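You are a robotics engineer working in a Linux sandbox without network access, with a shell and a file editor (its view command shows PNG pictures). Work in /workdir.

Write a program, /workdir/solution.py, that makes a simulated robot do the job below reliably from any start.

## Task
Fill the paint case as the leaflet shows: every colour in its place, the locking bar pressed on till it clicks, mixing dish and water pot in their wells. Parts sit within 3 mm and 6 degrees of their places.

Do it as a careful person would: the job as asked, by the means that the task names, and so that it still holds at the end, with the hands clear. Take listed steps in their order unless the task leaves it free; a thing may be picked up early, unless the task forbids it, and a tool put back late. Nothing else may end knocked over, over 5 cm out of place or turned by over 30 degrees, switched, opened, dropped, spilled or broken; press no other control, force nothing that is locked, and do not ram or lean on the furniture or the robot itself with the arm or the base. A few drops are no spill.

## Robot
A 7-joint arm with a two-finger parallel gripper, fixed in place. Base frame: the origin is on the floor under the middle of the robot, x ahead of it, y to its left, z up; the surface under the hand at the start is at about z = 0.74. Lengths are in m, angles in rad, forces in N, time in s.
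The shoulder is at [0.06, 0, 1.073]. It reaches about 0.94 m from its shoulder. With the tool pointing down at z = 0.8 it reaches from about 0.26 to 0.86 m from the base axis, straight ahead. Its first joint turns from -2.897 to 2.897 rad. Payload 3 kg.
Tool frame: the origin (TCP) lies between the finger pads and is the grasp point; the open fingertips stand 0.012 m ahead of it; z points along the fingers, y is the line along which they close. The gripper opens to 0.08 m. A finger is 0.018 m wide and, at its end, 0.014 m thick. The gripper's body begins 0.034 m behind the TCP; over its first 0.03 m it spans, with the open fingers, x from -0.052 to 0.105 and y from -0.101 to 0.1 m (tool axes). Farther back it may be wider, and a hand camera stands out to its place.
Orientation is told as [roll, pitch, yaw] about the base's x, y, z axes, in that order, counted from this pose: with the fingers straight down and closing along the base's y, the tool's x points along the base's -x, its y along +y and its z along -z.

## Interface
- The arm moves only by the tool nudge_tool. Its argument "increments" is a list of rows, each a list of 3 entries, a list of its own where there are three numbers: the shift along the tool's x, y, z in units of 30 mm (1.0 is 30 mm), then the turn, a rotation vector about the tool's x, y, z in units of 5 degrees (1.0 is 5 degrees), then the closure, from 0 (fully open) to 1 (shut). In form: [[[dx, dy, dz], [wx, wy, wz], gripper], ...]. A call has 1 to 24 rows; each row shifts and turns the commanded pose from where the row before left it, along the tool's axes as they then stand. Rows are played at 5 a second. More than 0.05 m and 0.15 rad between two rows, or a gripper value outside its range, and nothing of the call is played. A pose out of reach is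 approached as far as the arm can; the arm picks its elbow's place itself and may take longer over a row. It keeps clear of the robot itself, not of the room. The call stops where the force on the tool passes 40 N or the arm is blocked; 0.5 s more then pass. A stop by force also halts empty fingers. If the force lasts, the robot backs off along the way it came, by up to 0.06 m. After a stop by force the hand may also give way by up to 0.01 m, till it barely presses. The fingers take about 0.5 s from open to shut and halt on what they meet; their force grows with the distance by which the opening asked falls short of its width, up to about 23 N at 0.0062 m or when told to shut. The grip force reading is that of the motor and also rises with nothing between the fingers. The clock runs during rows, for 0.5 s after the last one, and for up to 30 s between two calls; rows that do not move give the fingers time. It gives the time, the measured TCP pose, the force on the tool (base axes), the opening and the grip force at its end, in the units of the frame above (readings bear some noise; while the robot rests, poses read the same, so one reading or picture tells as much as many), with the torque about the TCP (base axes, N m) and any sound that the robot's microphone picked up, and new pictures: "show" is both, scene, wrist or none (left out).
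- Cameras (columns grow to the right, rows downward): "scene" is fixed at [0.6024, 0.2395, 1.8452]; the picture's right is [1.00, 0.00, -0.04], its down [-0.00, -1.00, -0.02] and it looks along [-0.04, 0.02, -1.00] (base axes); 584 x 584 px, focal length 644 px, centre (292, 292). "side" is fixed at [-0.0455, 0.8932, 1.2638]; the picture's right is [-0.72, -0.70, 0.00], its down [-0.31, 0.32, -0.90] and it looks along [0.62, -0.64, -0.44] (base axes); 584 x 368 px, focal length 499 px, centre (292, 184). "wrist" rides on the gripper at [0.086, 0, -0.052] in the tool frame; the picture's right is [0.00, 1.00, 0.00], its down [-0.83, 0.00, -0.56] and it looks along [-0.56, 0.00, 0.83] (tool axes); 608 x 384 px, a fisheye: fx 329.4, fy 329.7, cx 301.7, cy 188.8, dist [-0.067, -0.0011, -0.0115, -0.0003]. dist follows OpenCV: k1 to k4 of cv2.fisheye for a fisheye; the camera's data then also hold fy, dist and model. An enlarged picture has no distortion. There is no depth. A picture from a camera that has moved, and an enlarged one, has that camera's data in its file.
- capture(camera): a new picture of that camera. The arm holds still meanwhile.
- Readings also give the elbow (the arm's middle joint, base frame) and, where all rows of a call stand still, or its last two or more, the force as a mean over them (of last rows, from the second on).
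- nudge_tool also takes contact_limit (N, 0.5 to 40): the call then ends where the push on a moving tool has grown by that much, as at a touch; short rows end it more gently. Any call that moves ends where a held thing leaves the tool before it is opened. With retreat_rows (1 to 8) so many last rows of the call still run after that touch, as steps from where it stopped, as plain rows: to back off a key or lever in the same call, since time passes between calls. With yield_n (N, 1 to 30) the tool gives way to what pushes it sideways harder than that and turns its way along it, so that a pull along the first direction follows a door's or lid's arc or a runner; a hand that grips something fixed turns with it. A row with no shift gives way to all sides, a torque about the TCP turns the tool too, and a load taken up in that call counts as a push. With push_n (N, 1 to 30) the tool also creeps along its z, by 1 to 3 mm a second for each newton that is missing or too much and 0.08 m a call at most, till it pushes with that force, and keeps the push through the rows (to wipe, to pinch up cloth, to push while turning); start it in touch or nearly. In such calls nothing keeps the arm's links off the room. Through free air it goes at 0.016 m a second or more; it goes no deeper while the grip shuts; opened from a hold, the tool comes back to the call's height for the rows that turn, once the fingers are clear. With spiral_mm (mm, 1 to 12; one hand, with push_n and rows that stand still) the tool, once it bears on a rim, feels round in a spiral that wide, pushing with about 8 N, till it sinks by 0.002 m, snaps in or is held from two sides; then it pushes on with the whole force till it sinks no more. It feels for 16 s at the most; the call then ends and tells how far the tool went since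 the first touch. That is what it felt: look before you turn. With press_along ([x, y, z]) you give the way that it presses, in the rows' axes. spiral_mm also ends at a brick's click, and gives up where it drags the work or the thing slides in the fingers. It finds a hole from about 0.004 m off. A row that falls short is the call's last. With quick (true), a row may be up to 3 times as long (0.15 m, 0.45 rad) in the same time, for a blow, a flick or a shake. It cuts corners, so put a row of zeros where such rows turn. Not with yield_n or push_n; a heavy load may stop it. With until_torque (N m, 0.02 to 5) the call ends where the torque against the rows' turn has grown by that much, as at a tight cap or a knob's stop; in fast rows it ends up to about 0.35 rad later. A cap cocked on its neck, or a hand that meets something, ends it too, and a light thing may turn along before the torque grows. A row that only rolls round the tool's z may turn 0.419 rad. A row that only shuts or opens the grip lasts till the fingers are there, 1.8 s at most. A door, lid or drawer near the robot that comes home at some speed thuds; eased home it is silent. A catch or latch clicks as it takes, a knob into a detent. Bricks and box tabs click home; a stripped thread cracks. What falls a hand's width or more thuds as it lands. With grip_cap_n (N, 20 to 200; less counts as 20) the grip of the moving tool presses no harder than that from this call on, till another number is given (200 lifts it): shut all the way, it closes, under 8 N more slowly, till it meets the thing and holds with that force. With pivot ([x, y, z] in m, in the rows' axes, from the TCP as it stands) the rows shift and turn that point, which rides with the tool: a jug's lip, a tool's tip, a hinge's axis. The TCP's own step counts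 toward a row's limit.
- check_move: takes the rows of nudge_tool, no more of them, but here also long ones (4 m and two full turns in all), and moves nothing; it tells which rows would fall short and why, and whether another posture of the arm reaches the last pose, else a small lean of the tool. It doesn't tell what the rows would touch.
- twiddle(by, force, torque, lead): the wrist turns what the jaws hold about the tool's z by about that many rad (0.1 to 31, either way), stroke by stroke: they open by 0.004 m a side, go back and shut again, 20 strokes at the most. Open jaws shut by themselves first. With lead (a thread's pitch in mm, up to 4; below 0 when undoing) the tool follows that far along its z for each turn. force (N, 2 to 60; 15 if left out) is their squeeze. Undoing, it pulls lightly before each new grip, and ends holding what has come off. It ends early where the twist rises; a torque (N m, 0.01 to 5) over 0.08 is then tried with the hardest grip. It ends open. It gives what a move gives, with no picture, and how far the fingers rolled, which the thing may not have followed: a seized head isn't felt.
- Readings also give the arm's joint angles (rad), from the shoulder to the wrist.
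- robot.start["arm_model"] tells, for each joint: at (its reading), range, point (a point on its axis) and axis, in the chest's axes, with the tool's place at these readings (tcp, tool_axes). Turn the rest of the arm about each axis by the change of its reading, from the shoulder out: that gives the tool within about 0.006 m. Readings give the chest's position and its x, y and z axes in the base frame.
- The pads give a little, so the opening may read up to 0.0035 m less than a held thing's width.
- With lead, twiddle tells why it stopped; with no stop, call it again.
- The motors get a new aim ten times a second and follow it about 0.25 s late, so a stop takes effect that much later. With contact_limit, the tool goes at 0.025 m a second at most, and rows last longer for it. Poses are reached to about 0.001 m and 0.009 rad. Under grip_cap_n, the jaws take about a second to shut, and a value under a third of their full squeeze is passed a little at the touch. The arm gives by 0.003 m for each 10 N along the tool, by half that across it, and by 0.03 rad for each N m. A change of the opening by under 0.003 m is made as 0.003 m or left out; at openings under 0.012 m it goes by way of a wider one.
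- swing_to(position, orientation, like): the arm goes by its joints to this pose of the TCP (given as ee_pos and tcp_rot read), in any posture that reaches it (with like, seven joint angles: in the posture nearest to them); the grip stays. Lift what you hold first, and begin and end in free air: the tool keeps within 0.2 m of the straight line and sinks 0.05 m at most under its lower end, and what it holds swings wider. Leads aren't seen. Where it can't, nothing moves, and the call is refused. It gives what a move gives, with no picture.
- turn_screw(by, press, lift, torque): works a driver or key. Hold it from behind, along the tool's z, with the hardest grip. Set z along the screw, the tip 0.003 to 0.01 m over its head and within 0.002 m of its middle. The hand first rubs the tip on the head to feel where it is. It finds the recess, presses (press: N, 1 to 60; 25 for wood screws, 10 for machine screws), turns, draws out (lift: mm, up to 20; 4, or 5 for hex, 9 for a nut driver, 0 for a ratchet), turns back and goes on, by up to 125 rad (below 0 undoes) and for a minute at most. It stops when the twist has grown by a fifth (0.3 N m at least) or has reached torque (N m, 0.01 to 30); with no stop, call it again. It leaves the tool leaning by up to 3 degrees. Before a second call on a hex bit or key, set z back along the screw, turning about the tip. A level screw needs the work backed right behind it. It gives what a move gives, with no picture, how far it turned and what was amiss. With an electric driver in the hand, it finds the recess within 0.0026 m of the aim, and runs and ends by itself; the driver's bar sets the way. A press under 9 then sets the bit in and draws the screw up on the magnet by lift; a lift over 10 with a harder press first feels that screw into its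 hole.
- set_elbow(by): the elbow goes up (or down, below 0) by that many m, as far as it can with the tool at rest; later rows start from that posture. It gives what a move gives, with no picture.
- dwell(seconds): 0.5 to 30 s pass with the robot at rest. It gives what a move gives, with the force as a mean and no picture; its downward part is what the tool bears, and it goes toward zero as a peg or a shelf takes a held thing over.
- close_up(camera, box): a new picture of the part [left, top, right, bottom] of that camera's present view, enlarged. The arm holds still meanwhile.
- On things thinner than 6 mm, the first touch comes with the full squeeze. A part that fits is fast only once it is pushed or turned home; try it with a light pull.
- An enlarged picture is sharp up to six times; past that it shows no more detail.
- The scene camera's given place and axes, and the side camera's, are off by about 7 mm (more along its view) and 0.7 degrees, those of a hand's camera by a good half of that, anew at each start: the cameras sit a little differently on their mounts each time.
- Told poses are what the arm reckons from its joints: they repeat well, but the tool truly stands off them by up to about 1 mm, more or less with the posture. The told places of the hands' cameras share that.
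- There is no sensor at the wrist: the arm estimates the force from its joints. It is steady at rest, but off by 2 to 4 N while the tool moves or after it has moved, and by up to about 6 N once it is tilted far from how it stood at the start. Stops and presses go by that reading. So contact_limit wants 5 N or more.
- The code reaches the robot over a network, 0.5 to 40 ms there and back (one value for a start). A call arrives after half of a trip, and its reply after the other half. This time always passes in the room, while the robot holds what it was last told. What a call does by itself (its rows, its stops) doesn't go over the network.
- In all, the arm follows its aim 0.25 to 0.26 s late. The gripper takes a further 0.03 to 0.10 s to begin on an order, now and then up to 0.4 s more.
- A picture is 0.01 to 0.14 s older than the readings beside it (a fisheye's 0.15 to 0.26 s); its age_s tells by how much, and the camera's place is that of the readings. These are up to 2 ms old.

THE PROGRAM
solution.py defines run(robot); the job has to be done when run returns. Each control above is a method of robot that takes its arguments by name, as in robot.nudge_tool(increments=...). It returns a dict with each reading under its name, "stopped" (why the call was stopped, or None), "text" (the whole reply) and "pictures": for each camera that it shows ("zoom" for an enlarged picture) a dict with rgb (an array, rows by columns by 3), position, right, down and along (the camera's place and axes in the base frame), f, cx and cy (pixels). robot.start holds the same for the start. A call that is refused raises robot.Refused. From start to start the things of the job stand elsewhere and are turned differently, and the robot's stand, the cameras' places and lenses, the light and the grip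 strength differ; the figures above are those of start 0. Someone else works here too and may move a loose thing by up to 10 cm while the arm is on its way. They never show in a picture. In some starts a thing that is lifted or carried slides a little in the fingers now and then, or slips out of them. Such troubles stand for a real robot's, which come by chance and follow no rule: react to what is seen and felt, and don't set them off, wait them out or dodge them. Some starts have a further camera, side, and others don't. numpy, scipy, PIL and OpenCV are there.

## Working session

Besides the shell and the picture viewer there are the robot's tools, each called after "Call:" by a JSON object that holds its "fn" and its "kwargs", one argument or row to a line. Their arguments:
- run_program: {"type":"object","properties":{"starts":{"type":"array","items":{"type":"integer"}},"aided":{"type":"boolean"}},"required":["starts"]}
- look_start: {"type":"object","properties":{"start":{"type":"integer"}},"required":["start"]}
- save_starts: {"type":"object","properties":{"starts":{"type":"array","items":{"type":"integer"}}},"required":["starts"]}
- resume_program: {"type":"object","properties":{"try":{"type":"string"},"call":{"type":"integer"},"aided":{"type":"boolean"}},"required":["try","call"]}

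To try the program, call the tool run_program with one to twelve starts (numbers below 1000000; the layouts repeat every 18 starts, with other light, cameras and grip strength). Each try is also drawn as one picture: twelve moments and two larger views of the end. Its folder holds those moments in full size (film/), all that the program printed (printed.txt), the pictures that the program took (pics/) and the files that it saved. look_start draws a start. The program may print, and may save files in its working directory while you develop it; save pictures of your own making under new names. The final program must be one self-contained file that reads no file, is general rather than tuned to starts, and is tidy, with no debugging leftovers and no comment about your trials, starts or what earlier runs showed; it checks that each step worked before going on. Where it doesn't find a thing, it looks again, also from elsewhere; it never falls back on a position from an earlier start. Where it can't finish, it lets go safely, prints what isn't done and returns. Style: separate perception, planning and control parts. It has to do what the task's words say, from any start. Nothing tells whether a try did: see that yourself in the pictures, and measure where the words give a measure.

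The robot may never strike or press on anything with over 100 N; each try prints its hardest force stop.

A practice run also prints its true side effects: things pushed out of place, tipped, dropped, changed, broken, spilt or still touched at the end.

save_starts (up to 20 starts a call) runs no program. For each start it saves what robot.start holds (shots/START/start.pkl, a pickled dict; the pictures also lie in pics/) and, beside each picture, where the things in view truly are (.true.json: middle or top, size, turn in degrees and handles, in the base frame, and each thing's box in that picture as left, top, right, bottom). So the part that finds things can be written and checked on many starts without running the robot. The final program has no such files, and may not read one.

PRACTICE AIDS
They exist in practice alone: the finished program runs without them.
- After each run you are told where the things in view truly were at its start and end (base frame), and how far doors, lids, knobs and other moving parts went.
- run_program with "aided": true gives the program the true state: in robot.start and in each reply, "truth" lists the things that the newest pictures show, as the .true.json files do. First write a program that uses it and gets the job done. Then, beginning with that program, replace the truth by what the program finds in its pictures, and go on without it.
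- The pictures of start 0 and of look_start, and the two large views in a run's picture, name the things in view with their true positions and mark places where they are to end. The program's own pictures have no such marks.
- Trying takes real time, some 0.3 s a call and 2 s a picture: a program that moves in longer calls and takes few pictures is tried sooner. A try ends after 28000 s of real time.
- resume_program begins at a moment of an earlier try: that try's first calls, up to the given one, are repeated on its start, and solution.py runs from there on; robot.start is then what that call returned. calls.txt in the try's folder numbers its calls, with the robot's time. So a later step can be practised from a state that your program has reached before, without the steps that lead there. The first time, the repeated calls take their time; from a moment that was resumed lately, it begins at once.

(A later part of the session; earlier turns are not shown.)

```bash
cd /workdir && ls && wc -l src/* && cat src/1_geometry.py src/2_set.py
```

```text
dev
mont.py
pics
runs
shots
solution.py
src
start0
v
  155 src/1_geometry.py
  161 src/2_set.py
  316 src/3_perception.py
  153 src/4_world.py
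  231 src/5_planning.py
  145 src/6_control.py
  347 src/7_job.py
   82 src/8_dev.py
 1590 total
"""Fill the paint case as its leaflet shows.

The program repeats one cycle until every part is seated: survey the table, take the next part of
the leaflet, measure it in the hand, seat it and check it.

Parts of this file: geometry, the set, perception, planning, control, the job.
Lengths are in m, angles in rad, forces in N. Poses are 4 x 4 matrices, in the base frame unless
they are named otherwise.
"""
import itertools
from collections import Counter
from contextlib import suppress
from dataclasses import dataclass

import cv2
import numpy as np
from scipy.spatial import cKDTree
from scipy.spatial.transform import Rotation
from scipy.stats import theilslopes

MM = 1e-3
DEG = np.pi / 180
AXES = np.eye(3)
UP = AXES[2]
inv = np.linalg.inv


# ======================================================================================
# Geometry
# ======================================================================================

def pose(position=(0, 0, 0), yaw=0.0, pitch=0.0, roll=0.0):
    frame = np.eye(4)
    frame[:3, :3] = Rotation.from_euler('xyz', [roll, pitch, yaw]).as_matrix()
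    frame[:3, 3] = position
    return frame


def twist(steps):
    """Poses from rows of a shift and a rotation vector."""
    steps = np.asarray(steps, float)
    frames = np.broadcast_to(np.eye(4), steps.shape[:-1] + (4, 4)).copy()
    frames[..., :3, :3] = Rotation.from_rotvec(steps[..., 3:]).as_matrix()
    frames[..., :3, 3] = steps[..., :3]
    return frames


def step_between(start, end):
    """The shift and rotation vector, in the axes of start, that lead to end."""
    change = inv(start) @ end
    return np.r_[change[:3, 3], Rotation.from_matrix(change[:3, :3]).as_rotvec()]


def gap(first, second):
    """The distance and the angle between two poses."""
    return np.linalg.norm(step_between(first, second).reshape(2, 3), axis=1)


def rotate(frames, vectors):
    return vectors @ frames[..., :3, :3].swapaxes(-1, -2)


def apply(frames, points):
    return rotate(frames, points) + frames[..., None, :3, 3]


def raised(frame, height):
    return pose(UP * height) @ frame


def heading(frame):
    return np.arctan2(frame[1, 0], frame[0, 0])


def tilt(frame):
    return np.arccos(np.clip(frame[2, 2], -1, 1))


def wrap(angle):
    return (angle + np.pi) % (2 * np.pi) - np.pi


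def dot(first, second):
    return np.einsum('...i,...i->...', first, second)


def unit(vectors):
    return vectors / np.sqrt(dot(vectors, vectors) + 1e-18)[..., None]


def grid(xs, ys, zs):
    return np.array(list(itertools.product(xs, ys, zs)), float)


def doubt_of(shift, height=0.0, turn=0.0, lean=0.0):
    """How far a pose may be off, in mm and degrees, as standard deviations along its own axes."""
    return np.r_[np.array([shift, shift, height]) * MM, np.array([lean, lean, turn]) * DEG] + 1e-6


class Solid:
    """A union of boxes, for telling what hides or touches what."""

    def __init__(self, frames=(), halves=()):
        self.frames = np.reshape(frames, (-1, 4, 4))
        self.halves = np.reshape(halves, (-1, 3))

    @staticmethod
    def box(centre, size, yaw=0.0):
        return Solid(pose(centre, yaw), np.divide(size, 2))

    @staticmethod
    def drum(centre, diameter, height):
        size = diameter, diameter * np.tan(np.pi / 8), height
        return sum((Solid.box(centre, size, k * np.pi / 4) for k in range(4)), Solid())

    def __add__(self, other):
        return Solid(np.r_[self.frames, other.frames], np.r_[self.halves, other.halves])

    def at(self, frame):
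        return Solid(frame @ self.frames, self.halves)

    def grown(self, margin):
        return Solid(self.frames, self.halves + margin)

    def near(self, point, radius):
        keep = self._distances(np.reshape(point, (1, 3)))[:, 0] < radius
        return Solid(self.frames[keep], self.halves[keep])

    def _local(self, points):
        return (points - self.frames[:, None, :3, 3]) @ self.frames[:, :3, :3]

    def _distances(self, points):
        beyond = np.abs(self._local(points)) - self.halves[:, None]
        outside = np.maximum(beyond, 0)
        return np.sqrt(dot(outside, outside)) + np.minimum(beyond.max(-1), 0)

    def distance(self, points):
        """The distance of each point from the solid, negative inside."""
        return self._distances(points).min(0, initial=1.0)

    def hides(self, eye, points):
        """Whether the solid stands between the eye and each point."""
        start = self._local(eye[None])
        way = self._local(points) - start + 1e-12
        low, high = (-self.halves[:, None] - start) / way, (self.halves[:, None] - start) / way
        enter, leave = np.minimum(low, high).max(-1), np.maximum(low, high).min(-1)
        return (np.maximum(enter, 0) < np.minimum(leave, 1)).any(0)

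    def skin(self, spacing):
        """Points spread over the surfaces of the boxes."""
        clouds = []
        for frame, half in zip(self.frames, self.halves):
            cube = grid(*(np.linspace(-1, 1, int(2 * h / spacing) + 2) for h in half))
            clouds.append(apply(frame, cube[np.abs(cube).max(1) == 1] * half))
        return np.vstack(clouds)


# ======================================================================================
# The set: shapes, colours and the leaflet's order
# ======================================================================================

def edge(point, tangent, face, other_face, radius=0.0, crease=1.0):
    """A spot on an edge between two faces; crease is its weight while both faces are in view."""
    return np.r_[point, tangent, face, other_face, radius, crease]


def spread(length, spacing):
    count = max(2, round(length / spacing))
    return ((np.arange(count) + 0.5) / count - 0.5) * (length - 2 * MM)


def box_edges(centre, size, spacing, radius=0.0, crease=0.3):
    core = np.diag(np.divide(size, 2) - radius)
    return [edge(centre + AXES[k] * along + core[k - 1] * a + core[k - 2] * b,
                 AXES[k], AXES[k - 1] * a, AXES[k - 2] * b, radius, crease)
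            for k in range(3) for a in (-1, 1) for b in (-1, 1)
            for along in spread(size[k], min(spacing, size[k] / 4))]


def rectangle_edges(centre, size, spacing, outward):
    """The rim of a top face: outward is 1 round a block and -1 round a well."""
    return [edge(centre + AXES[k] * along + AXES[1 - k] * side * size[1 - k] / 2,
                 AXES[k], UP, AXES[1 - k] * side * outward)
            for k in range(2) for side in (-1, 1) for along in spread(size[k], spacing)]


def spoke(angle):
    return np.array([np.cos(angle), np.sin(angle), 0])


def circle_edges(centre, diameter, outward, face=UP, crease=1.0):
    return [edge(centre + spoke(a) * diameter / 2, np.cross(UP, spoke(a)), face,
                 spoke(a) * outward, 0, crease) for a in np.arange(0, 360, 10) * DEG]


def cone_edges(top, foot, height):
    slope = (top - foot) / 2 / height
    return [edge(spoke(a) * ((top + foot) / 4 + slope * z) + UP * z, unit(UP + spoke(a) * slope),
                 spoke(a - 5 * DEG) - UP * slope, spoke(a + 5 * DEG) - UP * slope, 0, 0)
            for a in np.arange(0, 360, 10) * DEG for z in spread(height, 6 * MM)]


@dataclass(eq=False)
class Shape:
    size: np.ndarray
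    solid: Solid
    edges: np.ndarray
    turns: int                  # how many turns about its z leave it looking the same
    bright_top: bool = False    # at every edge the top face is the brighter side

    @property
    def doubt(self):
        """How far a first guess at its pose may be off; small things may lie aslant."""
        return doubt_of(3, 3, 5, 10) if self.size.max() < 40 * MM else doubt_of(4, 2, 2, 1.5)


def mm(*values):
    return np.array(values) * MM


def block_shape(size, spacing, radius):
    origin = np.zeros(3)
    return Shape(size, Solid.box(origin, size), np.array(box_edges(origin, size, spacing, radius)), 2)


def bar_shape():
    strip, handle = (mm(0, 0, -6.8), mm(274, 32.1, 8.4)), (mm(0, 0, 3.5), mm(80, 12.3, 15))
    edges = box_edges(*strip, 12 * MM) + box_edges(*handle, 8 * MM, 2.2 * MM)
    return Shape(mm(274, 32, 22), Solid.box(*strip) + Solid.box(*handle), np.array(edges), 2)


def pot_shape():
    edges = (circle_edges(mm(0, 0, 24.4), 50.7 * MM, 1, crease=0.3)
             + circle_edges(mm(0, 0, -24.4), 45 * MM, 1, -UP) + cone_edges(*mm(51, 45, 50)))
    solid = Solid.drum(mm(0, 0, 12.5), *mm(50, 25)) + Solid.drum(mm(0, 0, -12.5), *mm(46, 25))
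    return Shape(mm(50, 50, 50), solid, np.array(edges), 24)


def tray_shape():
    board, rail = mm(230, 300, 6), Solid.box(mm(0, 150, 8), mm(234, 10, 22))
    edges = rectangle_edges(mm(0, 0, 3), board, 10 * MM, 1)
    return Shape(board, Solid.box(np.zeros(3), board) + rail, np.array(edges), 2)


# The case's frame lies in the middle of its top, x along the rows of wells, y toward the dish.
CASE_SIZE = mm(280, 180, 13)
WELL_DEPTH = 7 * MM
PAN_WELLS = [mm(x, y, 0) for y in (-11, -61) for x in range(-100, 101, 40)]
DISH_WELL, POT_WELL, STUD_ROW = mm(-45, 53, 0), mm(90, 53, 0), mm(0, -36, 0)


def case_shape():
    edges = rectangle_edges(np.zeros(3), CASE_SIZE, 8 * MM, 1)
    edges += rectangle_edges(DISH_WELL, mm(131.6, 51.6), 8 * MM, -1)
    edges += circle_edges(POT_WELL, 46.4 * MM, -1)
    for well in PAN_WELLS:
        edges += rectangle_edges(well, mm(35.1, 27.1), 6 * MM, -1)
    solid = Solid.box(-UP * CASE_SIZE / 2, CASE_SIZE)
    for x in (-130, 0, 130):
        solid += Solid.box(STUD_ROW + mm(x, 0, 8), mm(10, 10, 16))
    return Shape(CASE_SIZE, solid, np.array(edges), 1, bright_top=True)


PAN, DISH = block_shape(mm(34, 26, 16), *mm(4, 2)), block_shape(mm(130.2, 50.2, 17), *mm(8, 1.2))
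BAR, POT, TRAY, CASE = bar_shape(), pot_shape(), tray_shape(), case_shape()

# Colours under a light in which the table shows as TABLE_COLOUR. The pans are in the leaflet's
# order: the row next to the dish from left to right, then the outer row.
PAN_COLOURS = {
    'white': (243, 246, 245), 'yellow': (255, 219, 59), 'orange': (250, 133, 56),
    'red': (217, 69, 62), 'pink': (246, 146, 187), 'purple': (118, 75, 165),
    'blue': (59, 98, 203), 'teal': (53, 162, 171), 'green': (78, 159, 68),
    'brown': (126, 86, 62), 'grey': (153, 158, 166), 'black': (63, 64, 66)}
TABLE_COLOUR, TRAY_COLOUR, PAPER_COLOUR = (150, 165, 162), (120, 91, 69), (240, 243, 243)


@dataclass(eq=False)
class Thing:
    name: str
    shape: Shape
    colours: list = None
    seat: np.ndarray = None     # where it belongs, in the case's frame
    pose: np.ndarray = None     # None while it is not known

    @property
    def position(self):
        return self.pose[:3, 3]

    @property
    def solid(self):
        return Solid() if self.pose is None else self.shape.solid.at(self.pose)


def leaflet_parts():
    """All parts, in the order in which they are put in."""
    def in_well(shape, well):
        return pose(well + UP * (shape.size[2] / 2 - WELL_DEPTH))

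    pans = [Thing(name + ' pan', PAN, [colour], in_well(PAN, well))
            for (name, colour), well in zip(PAN_COLOURS.items(), PAN_WELLS)]
    return pans + [
        Thing('locking bar', BAR, [(73, 77, 83)], pose(STUD_ROW + mm(0, 0, 20))),
        Thing('mixing dish', DISH, [(243, 246, 245), (186, 188, 185)], in_well(DISH, DISH_WELL)),
        Thing('water pot', POT, [(46, 70, 94), (95, 135, 175)], in_well(POT, POT_WELL))]


FINGERTIP = 13 * MM
HAND_BODY = Solid.box(mm(26.5, 0, -79), mm(157, 202, 90))


def fingers(opening):
    """Both fingers in the tool's frame; they slant outward behind the pads."""
    pieces = [(18, 0, 14, -2, 13), (18, 0, 20, -12, -2), (20, 4, 28, -22, -12), (24, 8, 36, -34, -22)]
    return sum((Solid.box(mm(0, side * (inner + outer) / 2, (back + front) / 2)
                          + AXES[1] * side * opening / 2, mm(width, outer - inner, front - back))
                for width, inner, outer, back, front in pieces for side in (-1, 1)), Solid())
```

```bash
cd /workdir && cat src/3_perception.py src/4_world.py
```

```text
# ======================================================================================
# Perception
# ======================================================================================

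TONE_AXES = np.array([[0.2, 0.2, 0.2], [0.71, 0, -0.71], [-0.41, 0.82, -0.41]], np.float32)
FAINTEST_EDGE = 0.025
LIKELY = 0.55   # the least support at which a fitted pose is believed


def tones(rgb):
    """Lightness and two hue values on a log scale, where a change of light only adds a constant."""
    return np.log(np.asarray(rgb, np.float32) + 12) @ TONE_AXES.T


def sample(image, pixels):
    flat = pixels.reshape(-1, 2).astype(np.float32)
    table = np.pad(flat, ((0, -len(flat) % 512 or 512), (0, 0))).reshape(-1, 512, 2)
    values = cv2.remap(image, table, None, cv2.INTER_LINEAR, borderMode=cv2.BORDER_REPLICATE)
    return values.reshape(-1, 3)[:len(flat)].reshape(pixels.shape[:-1] + (3,))


def told_frame(picture):
    axes = np.array([picture['right'], picture['down'], picture['along']]).T
    frame = pose(picture['position'])
    frame[:3, :3] = Rotation.from_matrix(axes).as_matrix()
    return frame


class Camera:
    """What is known of how a camera truly sits, relative to its told place."""

    def __init__(self, name, shift, turn):
        self.name = name
        self.doubt = np.repeat([shift, turn], 3)
        self.correction = np.eye(4)


class View:
    """A picture without distortion; hand is the part of the robot that may be in the way."""

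    def __init__(self, camera, picture, hand=Solid()):
        self.camera, self.hand = camera, hand
        self.told = told_frame(picture)
        self.focal = picture['f']
        self.centre = np.array([picture['cx'], picture['cy']]) - 0.5
        self.rgb = cv2.GaussianBlur(picture['rgb'].astype(np.float32), (0, 0), 0.7)
        self.tones = tones(self.rgb)
        self.light = np.ones(3)

    @property
    def frame(self):
        return self.told @ self.camera.correction

    def project(self, points):
        frame = self.frame
        local = (points - frame[:3, 3]) @ frame[:3, :3]
        return self.focal * local[..., :2] / np.maximum(local[..., 2:], MM) + self.centre

    def frames(self, pixels, margin=3):
        return ((pixels > margin) & (pixels < np.array(self.rgb.shape[1::-1]) - 1 - margin)).all(-1)

    def shows(self, points, blockers=Solid()):
        shown = self.frames(self.project(points))
        shown[shown] = ~(blockers + self.hand).hides(self.frame[:3, 3], points[shown])
        return shown

    def colours_at(self, points, blockers=Solid()):
        return sample(self.rgb, self.project(points[self.shows(points, blockers)]))

    def gauge_light(self, table_points):
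        """Take the gain of each colour channel from spots of bare table."""
        colours = self.colours_at(table_points)
        if len(colours):
            self.light = np.median(colours, 0) / TABLE_COLOUR


# ---------------------------------------------------------------------- fitting edges

def outline(shape, frames, view):
    """The shape's edge spots at these poses: points, directions across the edge, weights."""
    points = apply(frames, shape.edges[:, 0:3])
    tangent, face, other = (rotate(frames, shape.edges[:, k:k + 3]) for k in (3, 6, 9))
    radius, crease = shape.edges[:, 12:13], shape.edges[:, 13]
    ray = points - view.frame[:3, 3]
    facing = (dot(face, ray) < 0).astype(int) + (dot(other, ray) < 0)
    across = unit(np.cross(tangent, ray))
    across *= np.sign(dot(across, face + other))[..., None]
    points = points + radius * np.where((facing == 1)[..., None], across, unit(face + other))
    if shape.bright_top:
        across *= -np.sign(dot(across, other))[..., None]
    return points, tangent, across, np.choose(facing, [0, 1, crease])


def contrast(shape, difference):
    if shape.bright_top:
        return np.maximum(difference[..., 0], 0)
    return np.sqrt(dot(difference, difference))


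def rough_scores(shape, frames, views, blur):
    """How well each pose puts its edges within blur of changes in colour."""
    total = weight = 1e-9
    for view in views:
        points, _, across, weights = outline(shape, frames, view)
        outer, inner = view.project(points + across * blur), view.project(points - across * blur)
        step = contrast(shape, sample(view.tones, outer) - sample(view.tones, inner))
        weights = weights * view.frames(outer)
        total = total + (weights * step / (step + 0.15)).sum(-1)
        weight = weight + weights.sum(-1)
    return total / weight


def search(shape, guess, views, doubt):
    """Narrow a cloud of poses round the guess down to the one that suits the pictures."""
    random = np.random.default_rng(0)
    best, mean, deviation = np.zeros(6), np.zeros(6), np.array(doubt)
    for blur in mm(2.5, 1.8, 1.3, 1.0, 0.7):
        steps = np.vstack([best, mean + deviation * random.standard_normal((300, 6))])
        scores = rough_scores(shape, guess @ twist(steps), views, blur)
        scores -= 0.002 * ((steps / doubt) ** 2).sum(1)
        elite = steps[np.argsort(-scores)[:25]]
        best, mean, deviation = elite[0], elite.mean(0), 1.2 * elite.std(0)
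    return guess @ twist(best)


@dataclass
class Matches:
    """Edge spots of a model and the picture's edges next to them."""
    points: np.ndarray
    across: np.ndarray
    offsets: np.ndarray     # from the spot to the picture's edge, along across
    pixel: np.ndarray       # the size of a pixel there
    trust: np.ndarray       # 0 to 1: how clear the picture's edge is
    weights: np.ndarray

    def slopes(self, frame):
        """How the spots move across their edges with a step in this frame."""
        turning = np.cross(self.points - frame[:3, 3], self.across)
        return np.c_[self.across @ frame[:3, :3], turning @ frame[:3, :3]]

    def tolerance(self):
        return np.maximum(1.2 * self.pixel, 0.4 * MM)

    def support(self):
        """The share of the spots that lie on an edge of the picture."""
        on_edge = self.trust * np.exp(-0.5 * (self.offsets / self.tolerance()) ** 2)
        return (self.weights * on_edge).sum() / max(self.weights.sum(), 8)


def match(shape, frame, view, blockers, reach):
    """Look for the picture's edge within reach of each edge spot that is in sight."""
    points, tangent, across, weights = outline(shape, frame, view)
    keep = weights > 0
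    keep[keep] = view.shows(points[keep], blockers + shape.solid.at(frame).grown(-2.2 * MM))
    points, tangent, across, weights = points[keep], tangent[keep], across[keep], weights[keep]

    pixels = view.project(points)
    along = unit(view.project(points + tangent * 1e-4) - pixels)
    normal = along[:, ::-1] * [-1, 1]
    scale = dot(view.project(points + across * 1e-4) - pixels, normal) / 1e-4
    normal, pixel = normal * np.sign(scale)[:, None], 1 / np.maximum(np.abs(scale), 1)

    stride = np.maximum(reach / pixel, 3) / 10
    ticks = np.arange(-12, 13)
    lines = pixels[:, None] + (stride[:, None] * ticks)[..., None] * normal[:, None]
    profile = np.mean([sample(view.tones, lines + k * along[:, None]) for k in (-2, 0, 2)], 0)
    step = contrast(shape, profile[:, 4:] + profile[:, 3:-1] - profile[:, 1:-3] - profile[:, :-4]) / 2
    crest = (step[:, 1:-1] >= step[:, :-2]) & (step[:, 1:-1] > step[:, 2:])
    peak = 1 + np.argmax(crest * step[:, 1:-1] * np.exp(-(ticks[3:-3] / 10) ** 2), axis=1)
    before, top, after = (step[np.arange(len(peak)), peak + k] for k in (-1, 0, 1))
    fraction = np.clip(0.5 * (after - before) / np.maximum(2 * top - before - after, 1e-9), -1, 1)
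    trust = crest.any(1) * top ** 4 / (top ** 4 + FAINTEST_EDGE ** 4)
    return Matches(points, across, (peak - 10 + fraction) * stride * pixel, pixel, trust, weights)


def robust_step(slopes, matches, reach, doubt, drift):
    """The step that brings the spots onto their edges, held back by a prior of this doubt."""
    offsets = np.concatenate([m.offsets for m in matches])
    noise = np.concatenate([np.maximum(0.5 * m.tolerance(), reach / 5) for m in matches])
    weights = np.concatenate([m.weights * m.trust for m in matches]) / noise ** 2
    step = np.zeros(len(doubt))
    for softness in (4, 2, 1, 1):
        misfit = (offsets - slopes @ step) / (softness * noise)
        weighted = slopes.T * (weights / (1 + misfit ** 2))
        step = np.linalg.solve(weighted @ slopes + np.diag(doubt ** -2),
                               weighted @ offsets - drift / doubt ** 2)
    return step


def support(shape, frame, views, blockers):
    matches = [match(shape, frame, view, blockers, MM) for view in views]
    return np.average([m.support() for m in matches], weights=[m.weights.sum() + 1e-9 for m in matches])


def refine(shape, guess, views, blockers, doubt, reaches=mm(2, 1.5, 1, 1)):
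    """Fit the pose to the pictures' edges. Gives the pose and its support."""
    frame = guess
    for reach in reaches:
        matches = [match(shape, frame, view, blockers, reach) for view in views]
        slopes = np.vstack([m.slopes(frame) for m in matches])
        frame = frame @ twist(robust_step(slopes, matches, reach, doubt, step_between(guess, frame)))
    return frame, support(shape, frame, views, blockers)


def calibrate(camera, case, views, blockers, case_doubt):
    """Fit the camera's mount and the case's pose together. Gives the pose and the worst support."""
    frame = case
    doubt = np.r_[case_doubt, camera.doubt]
    for reach in mm(6, 4, 3, 2, 1.5, 1, 1):
        matches = [match(CASE, frame, view, blockers, reach) for view in views]
        slopes = np.vstack([np.c_[m.slopes(frame), -m.slopes(v.frame)] for m, v in zip(matches, views)])
        drift = np.r_[step_between(case, frame), step_between(np.eye(4), camera.correction)]
        step = robust_step(slopes, matches, reach, doubt, drift)
        frame, camera.correction = frame @ twist(step[:6]), camera.correction @ twist(step[6:])
    return frame, min(support(CASE, frame, [view], blockers) for view in views)


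# ---------------------------------------------------------------------- finding things

class Chart:
    """A level patch of the scene as seen from straight above, pieced together from views."""

    def __init__(self, views, frame, half_size, cell):
        self.frame, self.cell = frame, cell
        self.local = self.cells(half_size)
        self.points = apply(frame, self.local.reshape(-1, 3)).reshape(self.local.shape)
        self.layers = []
        self.seen = np.zeros(self.local.shape[:2], bool)
        for view in sorted(views, key=lambda view: -view.focal):
            cells = view.shows(self.points.reshape(-1, 3)).reshape(self.seen.shape) & ~self.seen
            self.layers.append((cells, sample(view.rgb, view.project(self.points[cells])), view.light))
            self.seen |= cells

    def image(self, measure):
        """A map of measure(colours, light)."""
        image = np.zeros(self.seen.shape, np.float32)
        for cells, colours, light in self.layers:
            image[cells] = measure(colours, light)
        return image

    def likeness(self, colours):
        return self.image(lambda rgb, light: likeness(rgb, colours, light))

    def cells(self, half_size):
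        xs, ys = (np.arange(-n, n + 1) * self.cell for n in np.ceil(np.divide(half_size, self.cell)))
        return np.stack(np.meshgrid(xs, ys, [0.0]), -1)[:, :, 0]

    def stencils(self, shape, yaws):
        """For each yaw, the cells round the shape's middle, in the shape's own frame."""
        cells = self.cells([np.hypot(*shape.size[:2]) / 2 + 10 * MM] * 2)
        return [cells @ pose(yaw=yaw)[:3, :3] for yaw in yaws]

    def peaks(self, scores, yaws, apart, count):
        """The best places in score maps, one map for each yaw, as (score, pose)."""
        best, which = np.max(scores, 0), np.argmax(scores, 0)
        for _ in range(count):
            cell = np.unravel_index(best.argmax(), best.shape)
            yield float(best[cell]), self.frame @ pose(self.local[cell], yaws[which[cell]])
            best[np.linalg.norm(self.local - self.local[cell], axis=-1) < apart] = -1


def beyond_rectangle(cells, centre, size):
    return (np.abs(cells - centre)[..., :2] - size[:2] / 2).max(-1)


def find_case(view, frame, half_size):
    """Look round the frame for a bright block with twelve darker wells. Gives its pose or None."""
    chart = Chart([view], frame, half_size, 4 * MM)
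    lightness = chart.image(lambda rgb, _: tones(rgb)[:, 0])
    lightness[~chart.seen] = np.median(lightness[chart.seen])
    yaws, scores = np.arange(0, 360, 4) * DEG, []
    for cells in chart.stencils(CASE, yaws):
        beyond = beyond_rectangle(cells, 0, CASE_SIZE)
        wells = np.min([beyond_rectangle(cells, well, PAN.size) for well in PAN_WELLS], 0) < 0
        top, wells, ring = (cv2.filter2D(lightness, -1, area / area.sum())
                            for area in ((beyond < 0) & ~wells, wells, (beyond > 0) & (beyond < 12 * MM)))
        scores.append(np.minimum(top - wells, top - ring))
    fits = [refine(CASE, guess, [view], Solid(), doubt_of(10, 3, 5), mm(8, 6, 4, 3, 2))
            for _, guess in chart.peaks(scores, yaws, 20 * MM, 6)]
    best, backing = max(fits, key=lambda fit: fit[1])
    return best if backing > LIKELY else None


def likeness(rgb, colours, light):
    """0 to 1: how much each pixel looks like one of the colours, and not like table or tray.

    Gloss and overexposure wash a colour out, so its strength may vary more than its hue.
    """
    seen = tones(rgb)

    def fit(colour):
        hue = tones(colour)[1:]
        strength, (cos, sin) = np.linalg.norm(hue), unit(hue + 1e-6)
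        axes = np.array([[1, 0, 0], [0, cos, sin], [0, -sin, cos]])
        spreads = [0.16, 0.03 + 0.3 * strength ** 2, 0.03 + 0.07 * strength]
        miss = (seen - tones(np.minimum(colour * light, 255))) @ axes.T / spreads
        return np.exp(-0.5 * dot(miss, miss))

    own = np.max([fit(colour) for colour in colours], 0)
    rivals = [fit(colour) for colour in (TABLE_COLOUR, TRAY_COLOUR) if colour not in colours]
    return own ** 2 / (own ** 2 + np.max(rivals, 0) ** 2 + 0.02)


def blob_candidates(chart, shape, image, count):
    """Places where the image is high within the shape's footprint and low round it."""
    yaws = np.arange(0, 360 / shape.turns, 15 if shape.size.max() < 0.1 else 4) * DEG
    scores = []
    for cells in chart.stencils(shape, yaws):
        beyond = beyond_rectangle(cells, 0, shape.size)
        if shape is POT:
            beyond = np.linalg.norm(cells, axis=-1) - shape.size[0] / 2
        inside, ring = beyond < 0, (beyond > 2 * MM) & (beyond < 10 * MM)
        scores.append(cv2.filter2D(image, -1, inside / inside.sum() - 0.7 * ring / ring.sum()))
    return list(chart.peaks(scores, yaws, shape.size[1], count))


# ---------------------------------------------------------------------- the world model

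WORK_AREA = (0.56, 0.36)    # half sizes, round the case, of the patch that is searched


class World:
    """What is known of the things on the table."""

    def __init__(self):
        self.case = Thing('case', CASE)
        self.trays = [Thing('tray', TRAY, [TRAY_COLOUR]) for _ in range(2)]
        self.parts = leaflet_parts()
        self.leaflet = Solid()
        self.seated = set()
        self.bare_table = np.empty((0, 3))
        self.table = None   # its height

    def seat(self, part):
        return self.case.pose @ part.seat

    def move_case(self, frame):
        self.case.pose = frame
        for part in self.seated:
            part.pose = self.seat(part)

    def follow_case(self, view):
        """Fit the case to a survey, searching for it if it has been moved. Gives whether it is seen."""
        guess = pose([*self.case.position[:2], self.table + CASE_SIZE[2]], heading(self.case.pose))
        frame, backing = refine(CASE, guess, [view], self.blockers(self.case), doubt_of(3, 0, 2), mm(5, 3, 2))
        if backing < 0.8:
            frame = find_case(view, guess, (0.35, 0.35))
        if frame is not None:
            self.move_case(pose([*frame[:2, 3], guess[2, 3]], heading(frame)))
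        return frame is not None

    def solid(self, *left_out):
        """All that the hand could run into."""
        table = Solid.box([0, 0, self.table - 0.05], [4, 4, 0.1])
        things = [self.case] + self.trays + self.parts
        return sum((thing.solid for thing in things if thing not in left_out), table + self.leaflet)

    def blockers(self, *left_out):
        """All that could hide an edge, with margins that keep edges on a support in sight."""
        supports = [thing.solid.grown(-MM) for thing in [self.case] + self.trays if thing not in left_out]
        parts = [part.solid.grown(0.7 * MM) for part in self.parts if part not in left_out]
        return sum(supports + parts, Solid())

    def ground(self, position):
        """The height of the table, tray or case under a position."""
        for thing in [self.case] + self.trays:
            if thing.pose is not None:
                if beyond_rectangle(apply(inv(thing.pose), position[None]), 0, thing.shape.size)[0] < 0:
                    return self.table + thing.shape.size[2]
        return self.table

    def laid_flat(self, shape, frame, ground):
        return pose([*frame[:2, 3], ground + shape.size[2] / 2], heading(frame))

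    def fit(self, thing, guess, views):
        """The pose of a loose thing near the guess, and its support. Lying flat is preferred."""
        shape, doubt = thing.shape, thing.shape.doubt
        blockers = self.blockers(thing).near(guess[:3, 3], shape.size[0] / 2 + 0.1)
        free, free_support = refine(shape, search(shape, guess, views, doubt), views, blockers, doubt)
        ground = self.table if shape is TRAY else self.ground(free[:3, 3])
        flat, flat_support = refine(shape, self.laid_flat(shape, free, ground), views, blockers,
                                    doubt_of(3, 0, 5), mm(3, 2, 1.5, 1, 1))
        corners = apply(flat, grid((-0.5, 0.5), (-0.5, 0.5), [0]) * shape.size)
        favour = 0.2 if all(self.ground(corner) == ground for corner in corners) else 0.04
        return (flat, flat_support) if flat_support + favour > free_support else (free, free_support)

    def colour_match(self, thing, frame, views):
        points = apply(frame, grid(np.linspace(-0.35, 0.35, 6), (-0.25, 0, 0.25), [0.25]) * thing.shape.size)
        blockers = self.blockers(thing, self.case)
        values = np.concatenate([likeness(view.colours_at(points, blockers), thing.colours, view.light)
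                                 for view in views])
        return values.mean() if len(values) else 0.0

    def still_there(self, thing, views):
        """Check a thing against a survey, and follow it if it has shifted a little."""
        views = sharpest(views, thing.position)
        frame, backing = refine(thing.shape, thing.pose, views, self.blockers(thing), doubt_of(2, 0, 4))
        colour = self.colour_match(thing, frame, views)
        if thing in self.seated:
            return colour > 0.3
        thing.pose = frame
        return backing > LIKELY and colour > 0.3

    def find(self, thing, views):
        """Search the whole work area for a thing."""
        shape = thing.shape
        height = self.table + (3 * MM if shape is TRAY else 12 * MM + shape.size[2] / 2)
        frame = pose([*self.case.position[:2], height], heading(self.case.pose))
        chart = Chart(views, frame, WORK_AREA, 4 * MM if shape is TRAY else 2 * MM)
        image = chart.likeness(thing.colours)
        for other in self.trays if shape is TRAY else self.parts:
            if other.pose is not None:
                local = apply(inv(other.pose), chart.points)
                image[beyond_rectangle(local, 0, other.shape.size) < 0] = 0
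        found = []
        for strength, guess in blob_candidates(chart, shape, image, 3):
            if strength > 0.12:
                near = sharpest(views, guess[:3, 3])
                ground = self.table if shape is TRAY else self.ground(guess[:3, 3])
                frame, backing = self.fit(thing, self.laid_flat(shape, guess, ground), near)
                colour = self.colour_match(thing, frame, near)
                if backing > LIKELY and colour > 0.3:
                    found.append((backing + strength + colour, frame))
        thing.pose = max(found, key=lambda entry: entry[0])[1] if found else None
        if shape is TRAY and found and thing.pose[:3, 1] @ self.case.pose[:3, 1] < 0:
            thing.pose = thing.pose @ pose(yaw=np.pi)

    def chart_table(self, view):
        """Note where the table is bare, and where the leaflet stands behind the case."""
        frame = raised(self.case.pose, -CASE_SIZE[2])
        view.gauge_light(apply(frame, grid(np.linspace(-0.13, 0.13, 14), mm(-130, -110, 110, 130), [0])))
        chart = Chart([view], frame, WORK_AREA, 4 * MM)
        bare = chart.likeness([TABLE_COLOUR]) > 0.3
        self.bare_table = chart.points[cv2.blur(bare.astype(np.float32), (15, 15)) > 0.9]

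        paper = (chart.likeness([PAPER_COLOUR]) > 0.3) & (chart.local[..., 1] > 0.13)
        paper = cv2.morphologyEx(paper.astype(np.uint8), cv2.MORPH_CLOSE, np.ones((3, 3)))
        count, labels, stats, _ = cv2.connectedComponentsWithStats(paper)
        if count > 1 and stats[1:, cv2.CC_STAT_WIDTH].max() * chart.cell > 0.2:
            sheet = labels == 1 + stats[1:, cv2.CC_STAT_WIDTH].argmax()
            columns = np.flatnonzero(sheet.any(0))
            x, y, _ = chart.local[sheet.argmax(0)[columns], columns].T
            slope, offset, _, _ = theilslopes(y, x, method='joint')
            foot = chart.frame @ pose([x.mean(), offset + slope * x.mean(), 0], np.arctan(slope), 0, -20 * DEG)
            self.leaflet = Solid.box([0, 0.05, 0.15], [max(np.ptp(x), 0.46), 0.1, 0.32]).at(foot)

    def update(self, views):
        """Bring trays and parts up to date with views of the whole table."""
        for view in views:
            view.gauge_light(self.bare_table)
        things = self.trays + sorted(self.parts, key=lambda part: -part.shape.size.prod())
        for thing in things:
            if thing.pose is not None and not self.still_there(thing, views):
                thing.pose = None
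                self.seated.discard(thing)
        for thing in things:
            if thing.pose is None:
                self.find(thing, views)


def sharpest(views, position):
    """The most enlarged view that has the position well inside it, as a list of one."""
    def merit(view):
        pixel = view.project(position)
        return bool(view.frames(pixel, 45)), round(view.focal / 700), -np.abs(pixel - len(view.rgb) / 2).max()

    return [max(views, key=merit)]
```

```bash
cd /workdir && cat src/5_planning.py src/6_control.py
```

```text
# ======================================================================================
# Planning
# ======================================================================================

SHOULDER = np.array([0.06, 0, 1.073])
FINGERS_DOWN = pose(pitch=np.pi)
WRIST_TURNS = (-1.9, 3.5)       # the range of the tool's yaw, counted from the arm's bearing
BODY_SKIN = HAND_BODY.skin(14 * MM)
RELEASE_GAP = 4 * MM


def tool_pose(position, yaw, lean=0.0, roll=0.0):
    """A positive lean raises the camera's side of the hand."""
    return pose(position, yaw, lean, roll) @ FINGERS_DOWN


def bearing(position):
    return np.arctan2(position[1], position[0] - SHOULDER[0])


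def attitude(tool):
    """Yaw, lean and roll of the tool; the yaw is on the branch that the wrist can turn through."""
    roll, lean, yaw = Rotation.from_matrix((tool @ FINGERS_DOWN)[:3, :3]).as_euler('xyz')
    middle = bearing(tool[:3, 3]) + np.mean(WRIST_TURNS)
    return np.array([middle + wrap(yaw - middle), lean, roll])


def reachable(tool, slack=0.0):
    flange = tool[:3, 3] - 0.207 * tool[:3, 2] - SHOULDER
    axial = flange @ tool[:3, 2]
    stretch = np.hypot(np.sqrt(flange @ flange - axial ** 2) - 0.088, axial)
    turn = attitude(tool)[0] - bearing(tool[:3, 3])
    return (stretch < 0.702 + slack and np.hypot(*tool[:2, 3]) > 0.3
            and WRIST_TURNS[0] - 10 * slack < turn < WRIST_TURNS[1] + 10 * slack)


def between(start, end, shift, turn):
    """Poses on the straight way from start to end, at most this shift and turn apart."""
    places, angles = (start[:3, 3], end[:3, 3]), (attitude(start), attitude(end))
    count = int(max(np.linalg.norm(places[1] - places[0]) / shift,
                    np.abs(angles[1] - angles[0]).sum() / turn)) + 1
    return [tool_pose(places[0] + (places[1] - places[0]) * t, *angles[0] + (angles[1] - angles[0]) * t)
            for t in np.arange(1, count + 1) / count]


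def hand_skin(opening):
    return np.vstack([fingers(opening).skin(5 * MM), BODY_SKIN])


def clearance(obstacles, frame, skin):
    return obstacles.near(frame[:3, 3], 0.22).distance(apply(frame, skin)).min()


def turned(frame, shape):
    """All poses in which the shape looks as it does at this one."""
    return [frame @ pose(yaw=2 * np.pi * k / shape.turns) for k in range(shape.turns)]


@dataclass
class Grip:
    """A way to take a shape."""
    axis: int           # the axis of the shape along which the fingers close
    width: float
    tips: tuple         # heights of the fingertips over the shape's middle, the usual one first
    shifts: tuple       # offsets along the other axis
    seats: bool = True  # whether the fingers have room at the seat


GRIPS = {
    PAN: [Grip(1, 26 * MM, mm(0, -3.5), mm(0, -4, 4, -8, 8)),
          Grip(0, 34 * MM, mm(-3.5, 0), mm(0, -4, 4), seats=False)],
    BAR: [Grip(1, 12 * MM, mm(-1), mm(0, -15, 15, -28, 28))],
    DISH: [Grip(1, 50 * MM, mm(0, -3.5), mm(0, -15, 15, -30, 30))],
    POT: [Grip(1, 50 * MM, mm(3, 10), mm(0))]}


@dataclass
class Grasp:
    part: Thing
    grip: Grip
    frame: np.ndarray   # the part's pose, turned so that the grip's axis lies along the tool's y
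    tool: np.ndarray
    opening: float
    direct: bool        # whether the part can go to its seat in this grasp

    def hold(self):
        """The part's pose in the tool's frame, once the pads have centred and squared it."""
        hold = inv(self.tool) @ self.frame
        square, _ = Rotation.align_vectors([AXES[1]], [hold[:3, self.grip.axis]])
        hold[:3, :3] = square.as_matrix() @ hold[:3, :3]
        hold[1, 3] = 0
        return hold


def grasp_options(part):
    """(cost, grip, frame, tool) for all ways to take a part where it lies."""
    for grip in GRIPS[part.shape]:
        for frame in turned(part.pose, part.shape):
            closing = frame[:3, grip.axis]
            yaw = np.arctan2(-closing[0], closing[1])
            for lean, roll, shift, tip in itertools.product(
                    np.array([0, 7, 14, 21, 28, 35, 40, -7]) * DEG, np.array([0, -7, 7]) * DEG,
                    grip.shifts, grip.tips):
                tool = tool_pose(frame[:3, 3] + spoke(yaw) * shift, yaw, lean, roll)
                tool[:2, 3] -= 9 * MM * tool[:2, 2]
                tool[2, 3] += tip + FINGERTIP * np.cos(lean) + 9 * MM * abs(np.sin(lean))
                askew = np.arccos(min(tool[:3, 1] @ closing, 1))
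                cost = (abs(lean) / 0.25 + askew / 0.07 + abs(roll) / 0.3 + 0.3 * (tip != grip.tips[0])
                        + (abs(shift) / (0.12 * part.shape.size[0])) ** 1.5)
                yield cost, grip, frame, tool


def plan_grasp(world, part, now, to_seat=True):
    """The best grasp of a part with the tool at now, or None. Direct ones are preferred."""
    obstacles = world.solid(part).near(part.position, 0.3)
    corners = grid(*[(-0.5, 0.5)] * 3) * part.shape.size
    yaw_now = attitude(now)[0]
    options = [(cost + 0.15 * abs(attitude(tool)[0] - yaw_now), grip, frame, tool)
               for cost, grip, frame, tool in grasp_options(part)
               if reachable(tool) and reachable(raised(tool, 0.04))]
    best, lowest = None, np.inf
    for cost, grip, frame, tool in sorted(options, key=lambda option: option[0]):
        if cost >= lowest:
            break
        span = np.ptp(rotate(frame, corners) @ tool[:3, 1]) - part.shape.size[grip.axis] + grip.width
        for side_gap, extra in ((6 * MM, 0), (3 * MM, 0.5)):
            grasp = Grasp(part, grip, frame, tool, span + 2 * side_gap, False)
            room = clearance(obstacles, tool, hand_skin(grasp.opening))
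            total = cost + extra + max(0, 3.4 * MM - room) / MM
            if room < MM or total >= lowest or clearance(part.solid, tool, BODY_SKIN) < 3 * MM:
                continue
            if to_seat:
                square = grip.seats and tool[:3, 1] @ frame[:3, grip.axis] > np.cos(8 * DEG)
                grasp.direct = square and plan_seating(world, part, grasp.hold(), grip, tool) is not None
                total += 0 if grasp.direct else 3
            if total < lowest:
                best, lowest = grasp, total
    return best


def plan_seating(world, part, hold, grip, now):
    """The tool's pose that seats the held part, or None if the hand has no room for it."""
    obstacles, skin = world.solid(part), hand_skin(grip.width + 2 * RELEASE_GAP)
    if part.shape is BAR and abs(inv(hold)[0, 3]) > 18 * MM:
        return None
    tools = [seat @ inv(hold) for seat in turned(world.seat(part), part.shape)]
    for tool in sorted(tools, key=lambda tool: abs(attitude(tool)[0] - attitude(now)[0])):
        if reachable(tool) and tilt(tool @ FINGERS_DOWN) < (15 if part.shape is BAR else 30) * DEG:
            for short in mm(0, 1, 2):
                if clearance(obstacles, raised(tool, short), skin) > 0.3 * MM:
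                    return tool if part.shape is BAR else raised(tool, short)
    return None


def plan_set_down(world, part, hold, grip, now):
    """The tool's pose that stands the held part on free table before the case, or None."""
    obstacles, skin = world.solid(part), hand_skin(grip.width + 2 * RELEASE_GAP)
    others = sum((thing.solid for thing in [world.case] + world.trays + world.parts if thing is not part),
                 world.leaflet)
    body = part.shape.solid.skin(8 * MM)
    bare = cKDTree(world.bare_table[:, :2])
    spots = sorted(grid(np.arange(-0.3, 0.31, 0.02), np.arange(-0.32, -0.1, 0.02), [0]),
                   key=lambda spot: np.hypot(spot[0], 2 * (spot[1] + 0.15)))
    _, lean, roll = attitude(now)
    level = inv(hold)
    slopes = [attitude(level)[1:] * share + np.array([lean, roll]) * (1 - share) for share in (1, 0.5, 0)]
    yaws = [heading(seat @ level @ FINGERS_DOWN) for seat in turned(world.seat(part), part.shape)]
    yaws.sort(key=lambda yaw: abs(attitude(tool_pose(world.case.position, yaw))[0] - attitude(now)[0]))
    for short, slope, spot in itertools.product(mm(0, 5), slopes, apply(world.case.pose, np.array(spots))):
        for yaw in yaws[:4]:
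            tool = tool_pose(np.zeros(3), yaw, *slope)
            points = apply(tool @ hold, body)
            shift = np.r_[spot[:2] - (tool @ hold)[:2, 3], world.table + short - points[:, 2].min()]
            tool, points = pose(shift) @ tool, points + shift
            if (reachable(tool) and bare.query(points[:, :2])[0].max() < 25 * MM
                    and others.distance(points).min() > 35 * MM and clearance(obstacles, tool, skin) > MM):
                return tool
    return None


def in_line(first, second):
    """Whether one pose lies almost straight over the other."""
    return np.hypot(*(first - second)[:2, 3]) < 5 * MM and gap(first, second)[1] < 5 * DEG


def plan_route(world, start, goal, skin, lift, *held):
    """Waypoints up from start, across, and down to goal, no higher than the way needs, or None."""
    if in_line(start, goal):
        return [goal]
    obstacles = world.solid(*held)
    front = apply(world.case.pose, mm(0, -120, 0)[None])[0]
    for extra in mm(0, 12, 25, 45, 80, 140):
        first, last = (raised(end, max(0, world.table + lift + extra - end[2, 3])) for end in (start, goal))
        middle = np.r_[front[:2], min(first[2, 3], last[2, 3])]
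        for turning_place in (None, last[:3, 3], first[:3, 3], middle):
            turn = [] if turning_place is None else [tool_pose(turning_place, *attitude(end))
                                                     for end in (start, goal)]
            way = [first, *turn, last]
            steps = [step for a, b in zip(way, way[1:]) for step in between(a, b, 0.02, 0.12)]
            if (all(reachable(step, 5 * MM) for step in steps)
                    and all(clearance(obstacles, step, skin) > 7 * MM for step in steps)):
                return way + [goal]
    return None


def in_the_way(world, part):
    """The loose parts that lie where a part, or the hand that seats it, has to go."""
    grip = GRIPS[part.shape][0]
    tool = world.seat(part) @ tool_pose(UP * (grip.tips[0] + FINGERTIP), 0)
    space = np.vstack([apply(world.seat(part), part.shape.solid.skin(6 * MM)),
                       apply(tool, hand_skin(grip.width + 2 * RELEASE_GAP))])
    return [other for other in world.parts
            if other is not part and other not in world.seated and other.solid.distance(space).min() < 2 * MM]


def plan_step(world, part, now):
    """The grasp that brings the job on: of the part itself, or of a part that is in its way."""
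    blocking = in_the_way(world, part)
    grasp = None if blocking else plan_grasp(world, part, now)
    if grasp:
        return grasp
    loose = [other for other in world.parts
             if other is not part and other.pose is not None and other not in world.seated]
    crowding = sorted((other.solid.distance(part.position[None])[0], k) for k, other in enumerate(loose))
    for other in blocking + [loose[k] for distance, k in crowding if distance < 0.1]:
        grasp = plan_grasp(world, other, now, to_seat=False)
        if grasp:
            return grasp
    return None


# ======================================================================================
# Control
# ======================================================================================

class Trouble(Exception):
    """A step did not go as planned."""


class Arm:
    """Moves the tool by rows, and keeps track of the pose that the robot has been told."""

    WIDEST = 0.08

    def __init__(self, robot):
        self.robot = robot
        self.reading = robot.start
        self.aim = self.tool
        self.trim = np.zeros(6)     # shift and turn, in base axes, that make up for the arm's sag
        self.closure = float(np.clip(1 - self.opening / self.WIDEST, 0, 1))
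        self.sounds = []

    @property
    def tool(self):
        return tool_pose(self.reading['ee_pos'], *self.reading['tcp_rot'][::-1])

    @property
    def opening(self):
        return self.reading['gripper_width']

    @property
    def upward_force(self):
        return self.reading['wrist_force'][2]

    def holds(self, width):
        return self.closure == 1 and self.opening > width - 5 * MM

    def _play(self, aims, **options):
        """Go through these commanded poses. Gives the reason if the robot stopped on the way."""
        for first in range(0, len(aims), 24):
            rows = []
            for aim in aims[first:first + 24]:
                step = step_between(self.aim, aim)
                rows.append([(step[:3] / 0.03).tolist(), (step[3:] / (5 * DEG)).tolist(), self.closure])
                self.aim = aim
            self.reading = self.robot.nudge_tool(increments=rows, **options)
            if self.reading.get('heard'):
                self.sounds.append(str(self.reading['heard']))
            if self.reading['stopped'] or 'push_n' in options:
                self.aim = self.tool
                return self.reading['stopped']
        return None

    def _trimmed(self, target):
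        aim = pose(target[:3, 3] + self.trim[:3])
        aim[:3, :3] = Rotation.from_rotvec(self.trim[3:]).as_matrix() @ target[:3, :3]
        return aim

    def travel(self, waypoints, stride=0.045):
        """Go through free air and come to rest."""
        self.trim = np.zeros(6)
        aims = [self.aim]
        for waypoint in waypoints:
            if gap(aims[-1], waypoint).max() > 0.2 * MM:
                aims += between(aims[-1], waypoint, stride, 3 * stride)
        stopped = self._play(aims[1:] + aims[-1:] * 2)
        distance, angle = gap(self.tool, waypoints[-1])
        if stopped or distance > 8 * MM or angle > 3 * DEG:
            raise Trouble(f'the arm did not arrive ({stopped or "it fell short"})')

    def move(self, target, **options):
        """A short, slow, straight move. Gives the reason if the robot stopped on the way."""
        aims = between(self.aim, self._trimmed(target), 8 * MM, 0.05)
        return self._play(aims + aims[-1:], **options)

    def settle(self, target):
        """Move, then correct until the readings agree with the target."""
        for _ in range(4):
            stopped = self.move(target)
            if stopped:
                raise Trouble(f'the arm did not arrive ({stopped})')
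            error = rotate(self.tool, step_between(self.tool, target).reshape(2, 3))
            if np.linalg.norm(error[0]) < 0.4 * MM and np.linalg.norm(error[1]) < 0.004:
                return
            self.trim = np.clip(self.trim + 0.8 * error.ravel(), *np.outer((-1, 1), np.repeat([4 * MM, 0.03], 3)))

    def height_over(self, target):
        return self.tool[2, 3] - target[2, 3]

    def open_to(self, opening):
        """Set the fingers; a change too small for the gripper goes by way of a wider opening."""
        change = abs(opening - self.opening)
        for width in [] if change < MM else [opening] if change > 3.5 * MM else [opening + 8 * MM, opening]:
            self.closure = float(np.clip(1 - width / self.WIDEST, 0, 1))
            self._play([self.aim] * 2)

    def shut(self):
        self.closure = 1.0
        self._play([self.aim] * 3)

    def feel_for_hole(self):
        """Bear lightly on a rim and feel round until the held part sinks in."""
        self._play([self.aim] * 3, push_n=6, spiral_mm=4, press_along=(-self.aim[2, :3]).tolist())


class Eyes:
    """Takes enlarged pictures of chosen points with the scene camera and the wrist camera."""

    def __init__(self, robot, arm):
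        self.robot, self.arm = robot, arm
        self.scene = Camera('scene', 8 * MM, 0.8 * DEG)
        self.wrist = Camera('wrist', 4 * MM, 0.5 * DEG)
        self.lenses = robot.start['pictures']
        self.mount = inv(arm.tool) @ told_frame(self.lenses['wrist'])

    def _box(self, camera, frame, points):
        lens = self.lenses[camera.name]
        size = np.array(lens['rgb'].shape[1::-1])
        if points is None:
            return [0, 0, *size.tolist()]
        local = apply(inv(frame @ camera.correction), points)
        angle = np.arctan2(np.hypot(local[:, 0], local[:, 1]), local[:, 2])
        radius = angle if lens.get('model') == 'fisheye' else np.tan(angle)
        pixels = lens['f'] * radius[:, None] * unit(local[:, :2]) + [lens['cx'], lens['cy']]
        half = np.clip(np.ptp(pixels, axis=0).max() / 2, 60, size.min() / 2)
        middle = np.clip((pixels.min(0) + pixels.max(0)) / 2, half, size - half)
        return np.r_[middle - half, middle + half].round().astype(int).tolist()

    def _picture(self, camera, frame, points):
        box = self._box(camera, frame, points)
        return self.robot.close_up(camera=camera.name, box=box)['pictures']['zoom']

    def from_above(self, points=None):
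        return View(self.scene, self._picture(self.scene, told_frame(self.lenses['scene']), points))

    def from_hand(self, points=None):
        tool = self.arm.tool
        picture = self._picture(self.wrist, tool @ self.mount, points)
        return View(self.wrist, picture, fingers(self.arm.opening).grown(1.5 * MM).at(tool))


def surroundings(frame, size, margin):
    """The corners of a level patch round a thing."""
    return apply(frame, grid((-1, 1), (-1, 1), [0]) * (size / 2 + margin))
```

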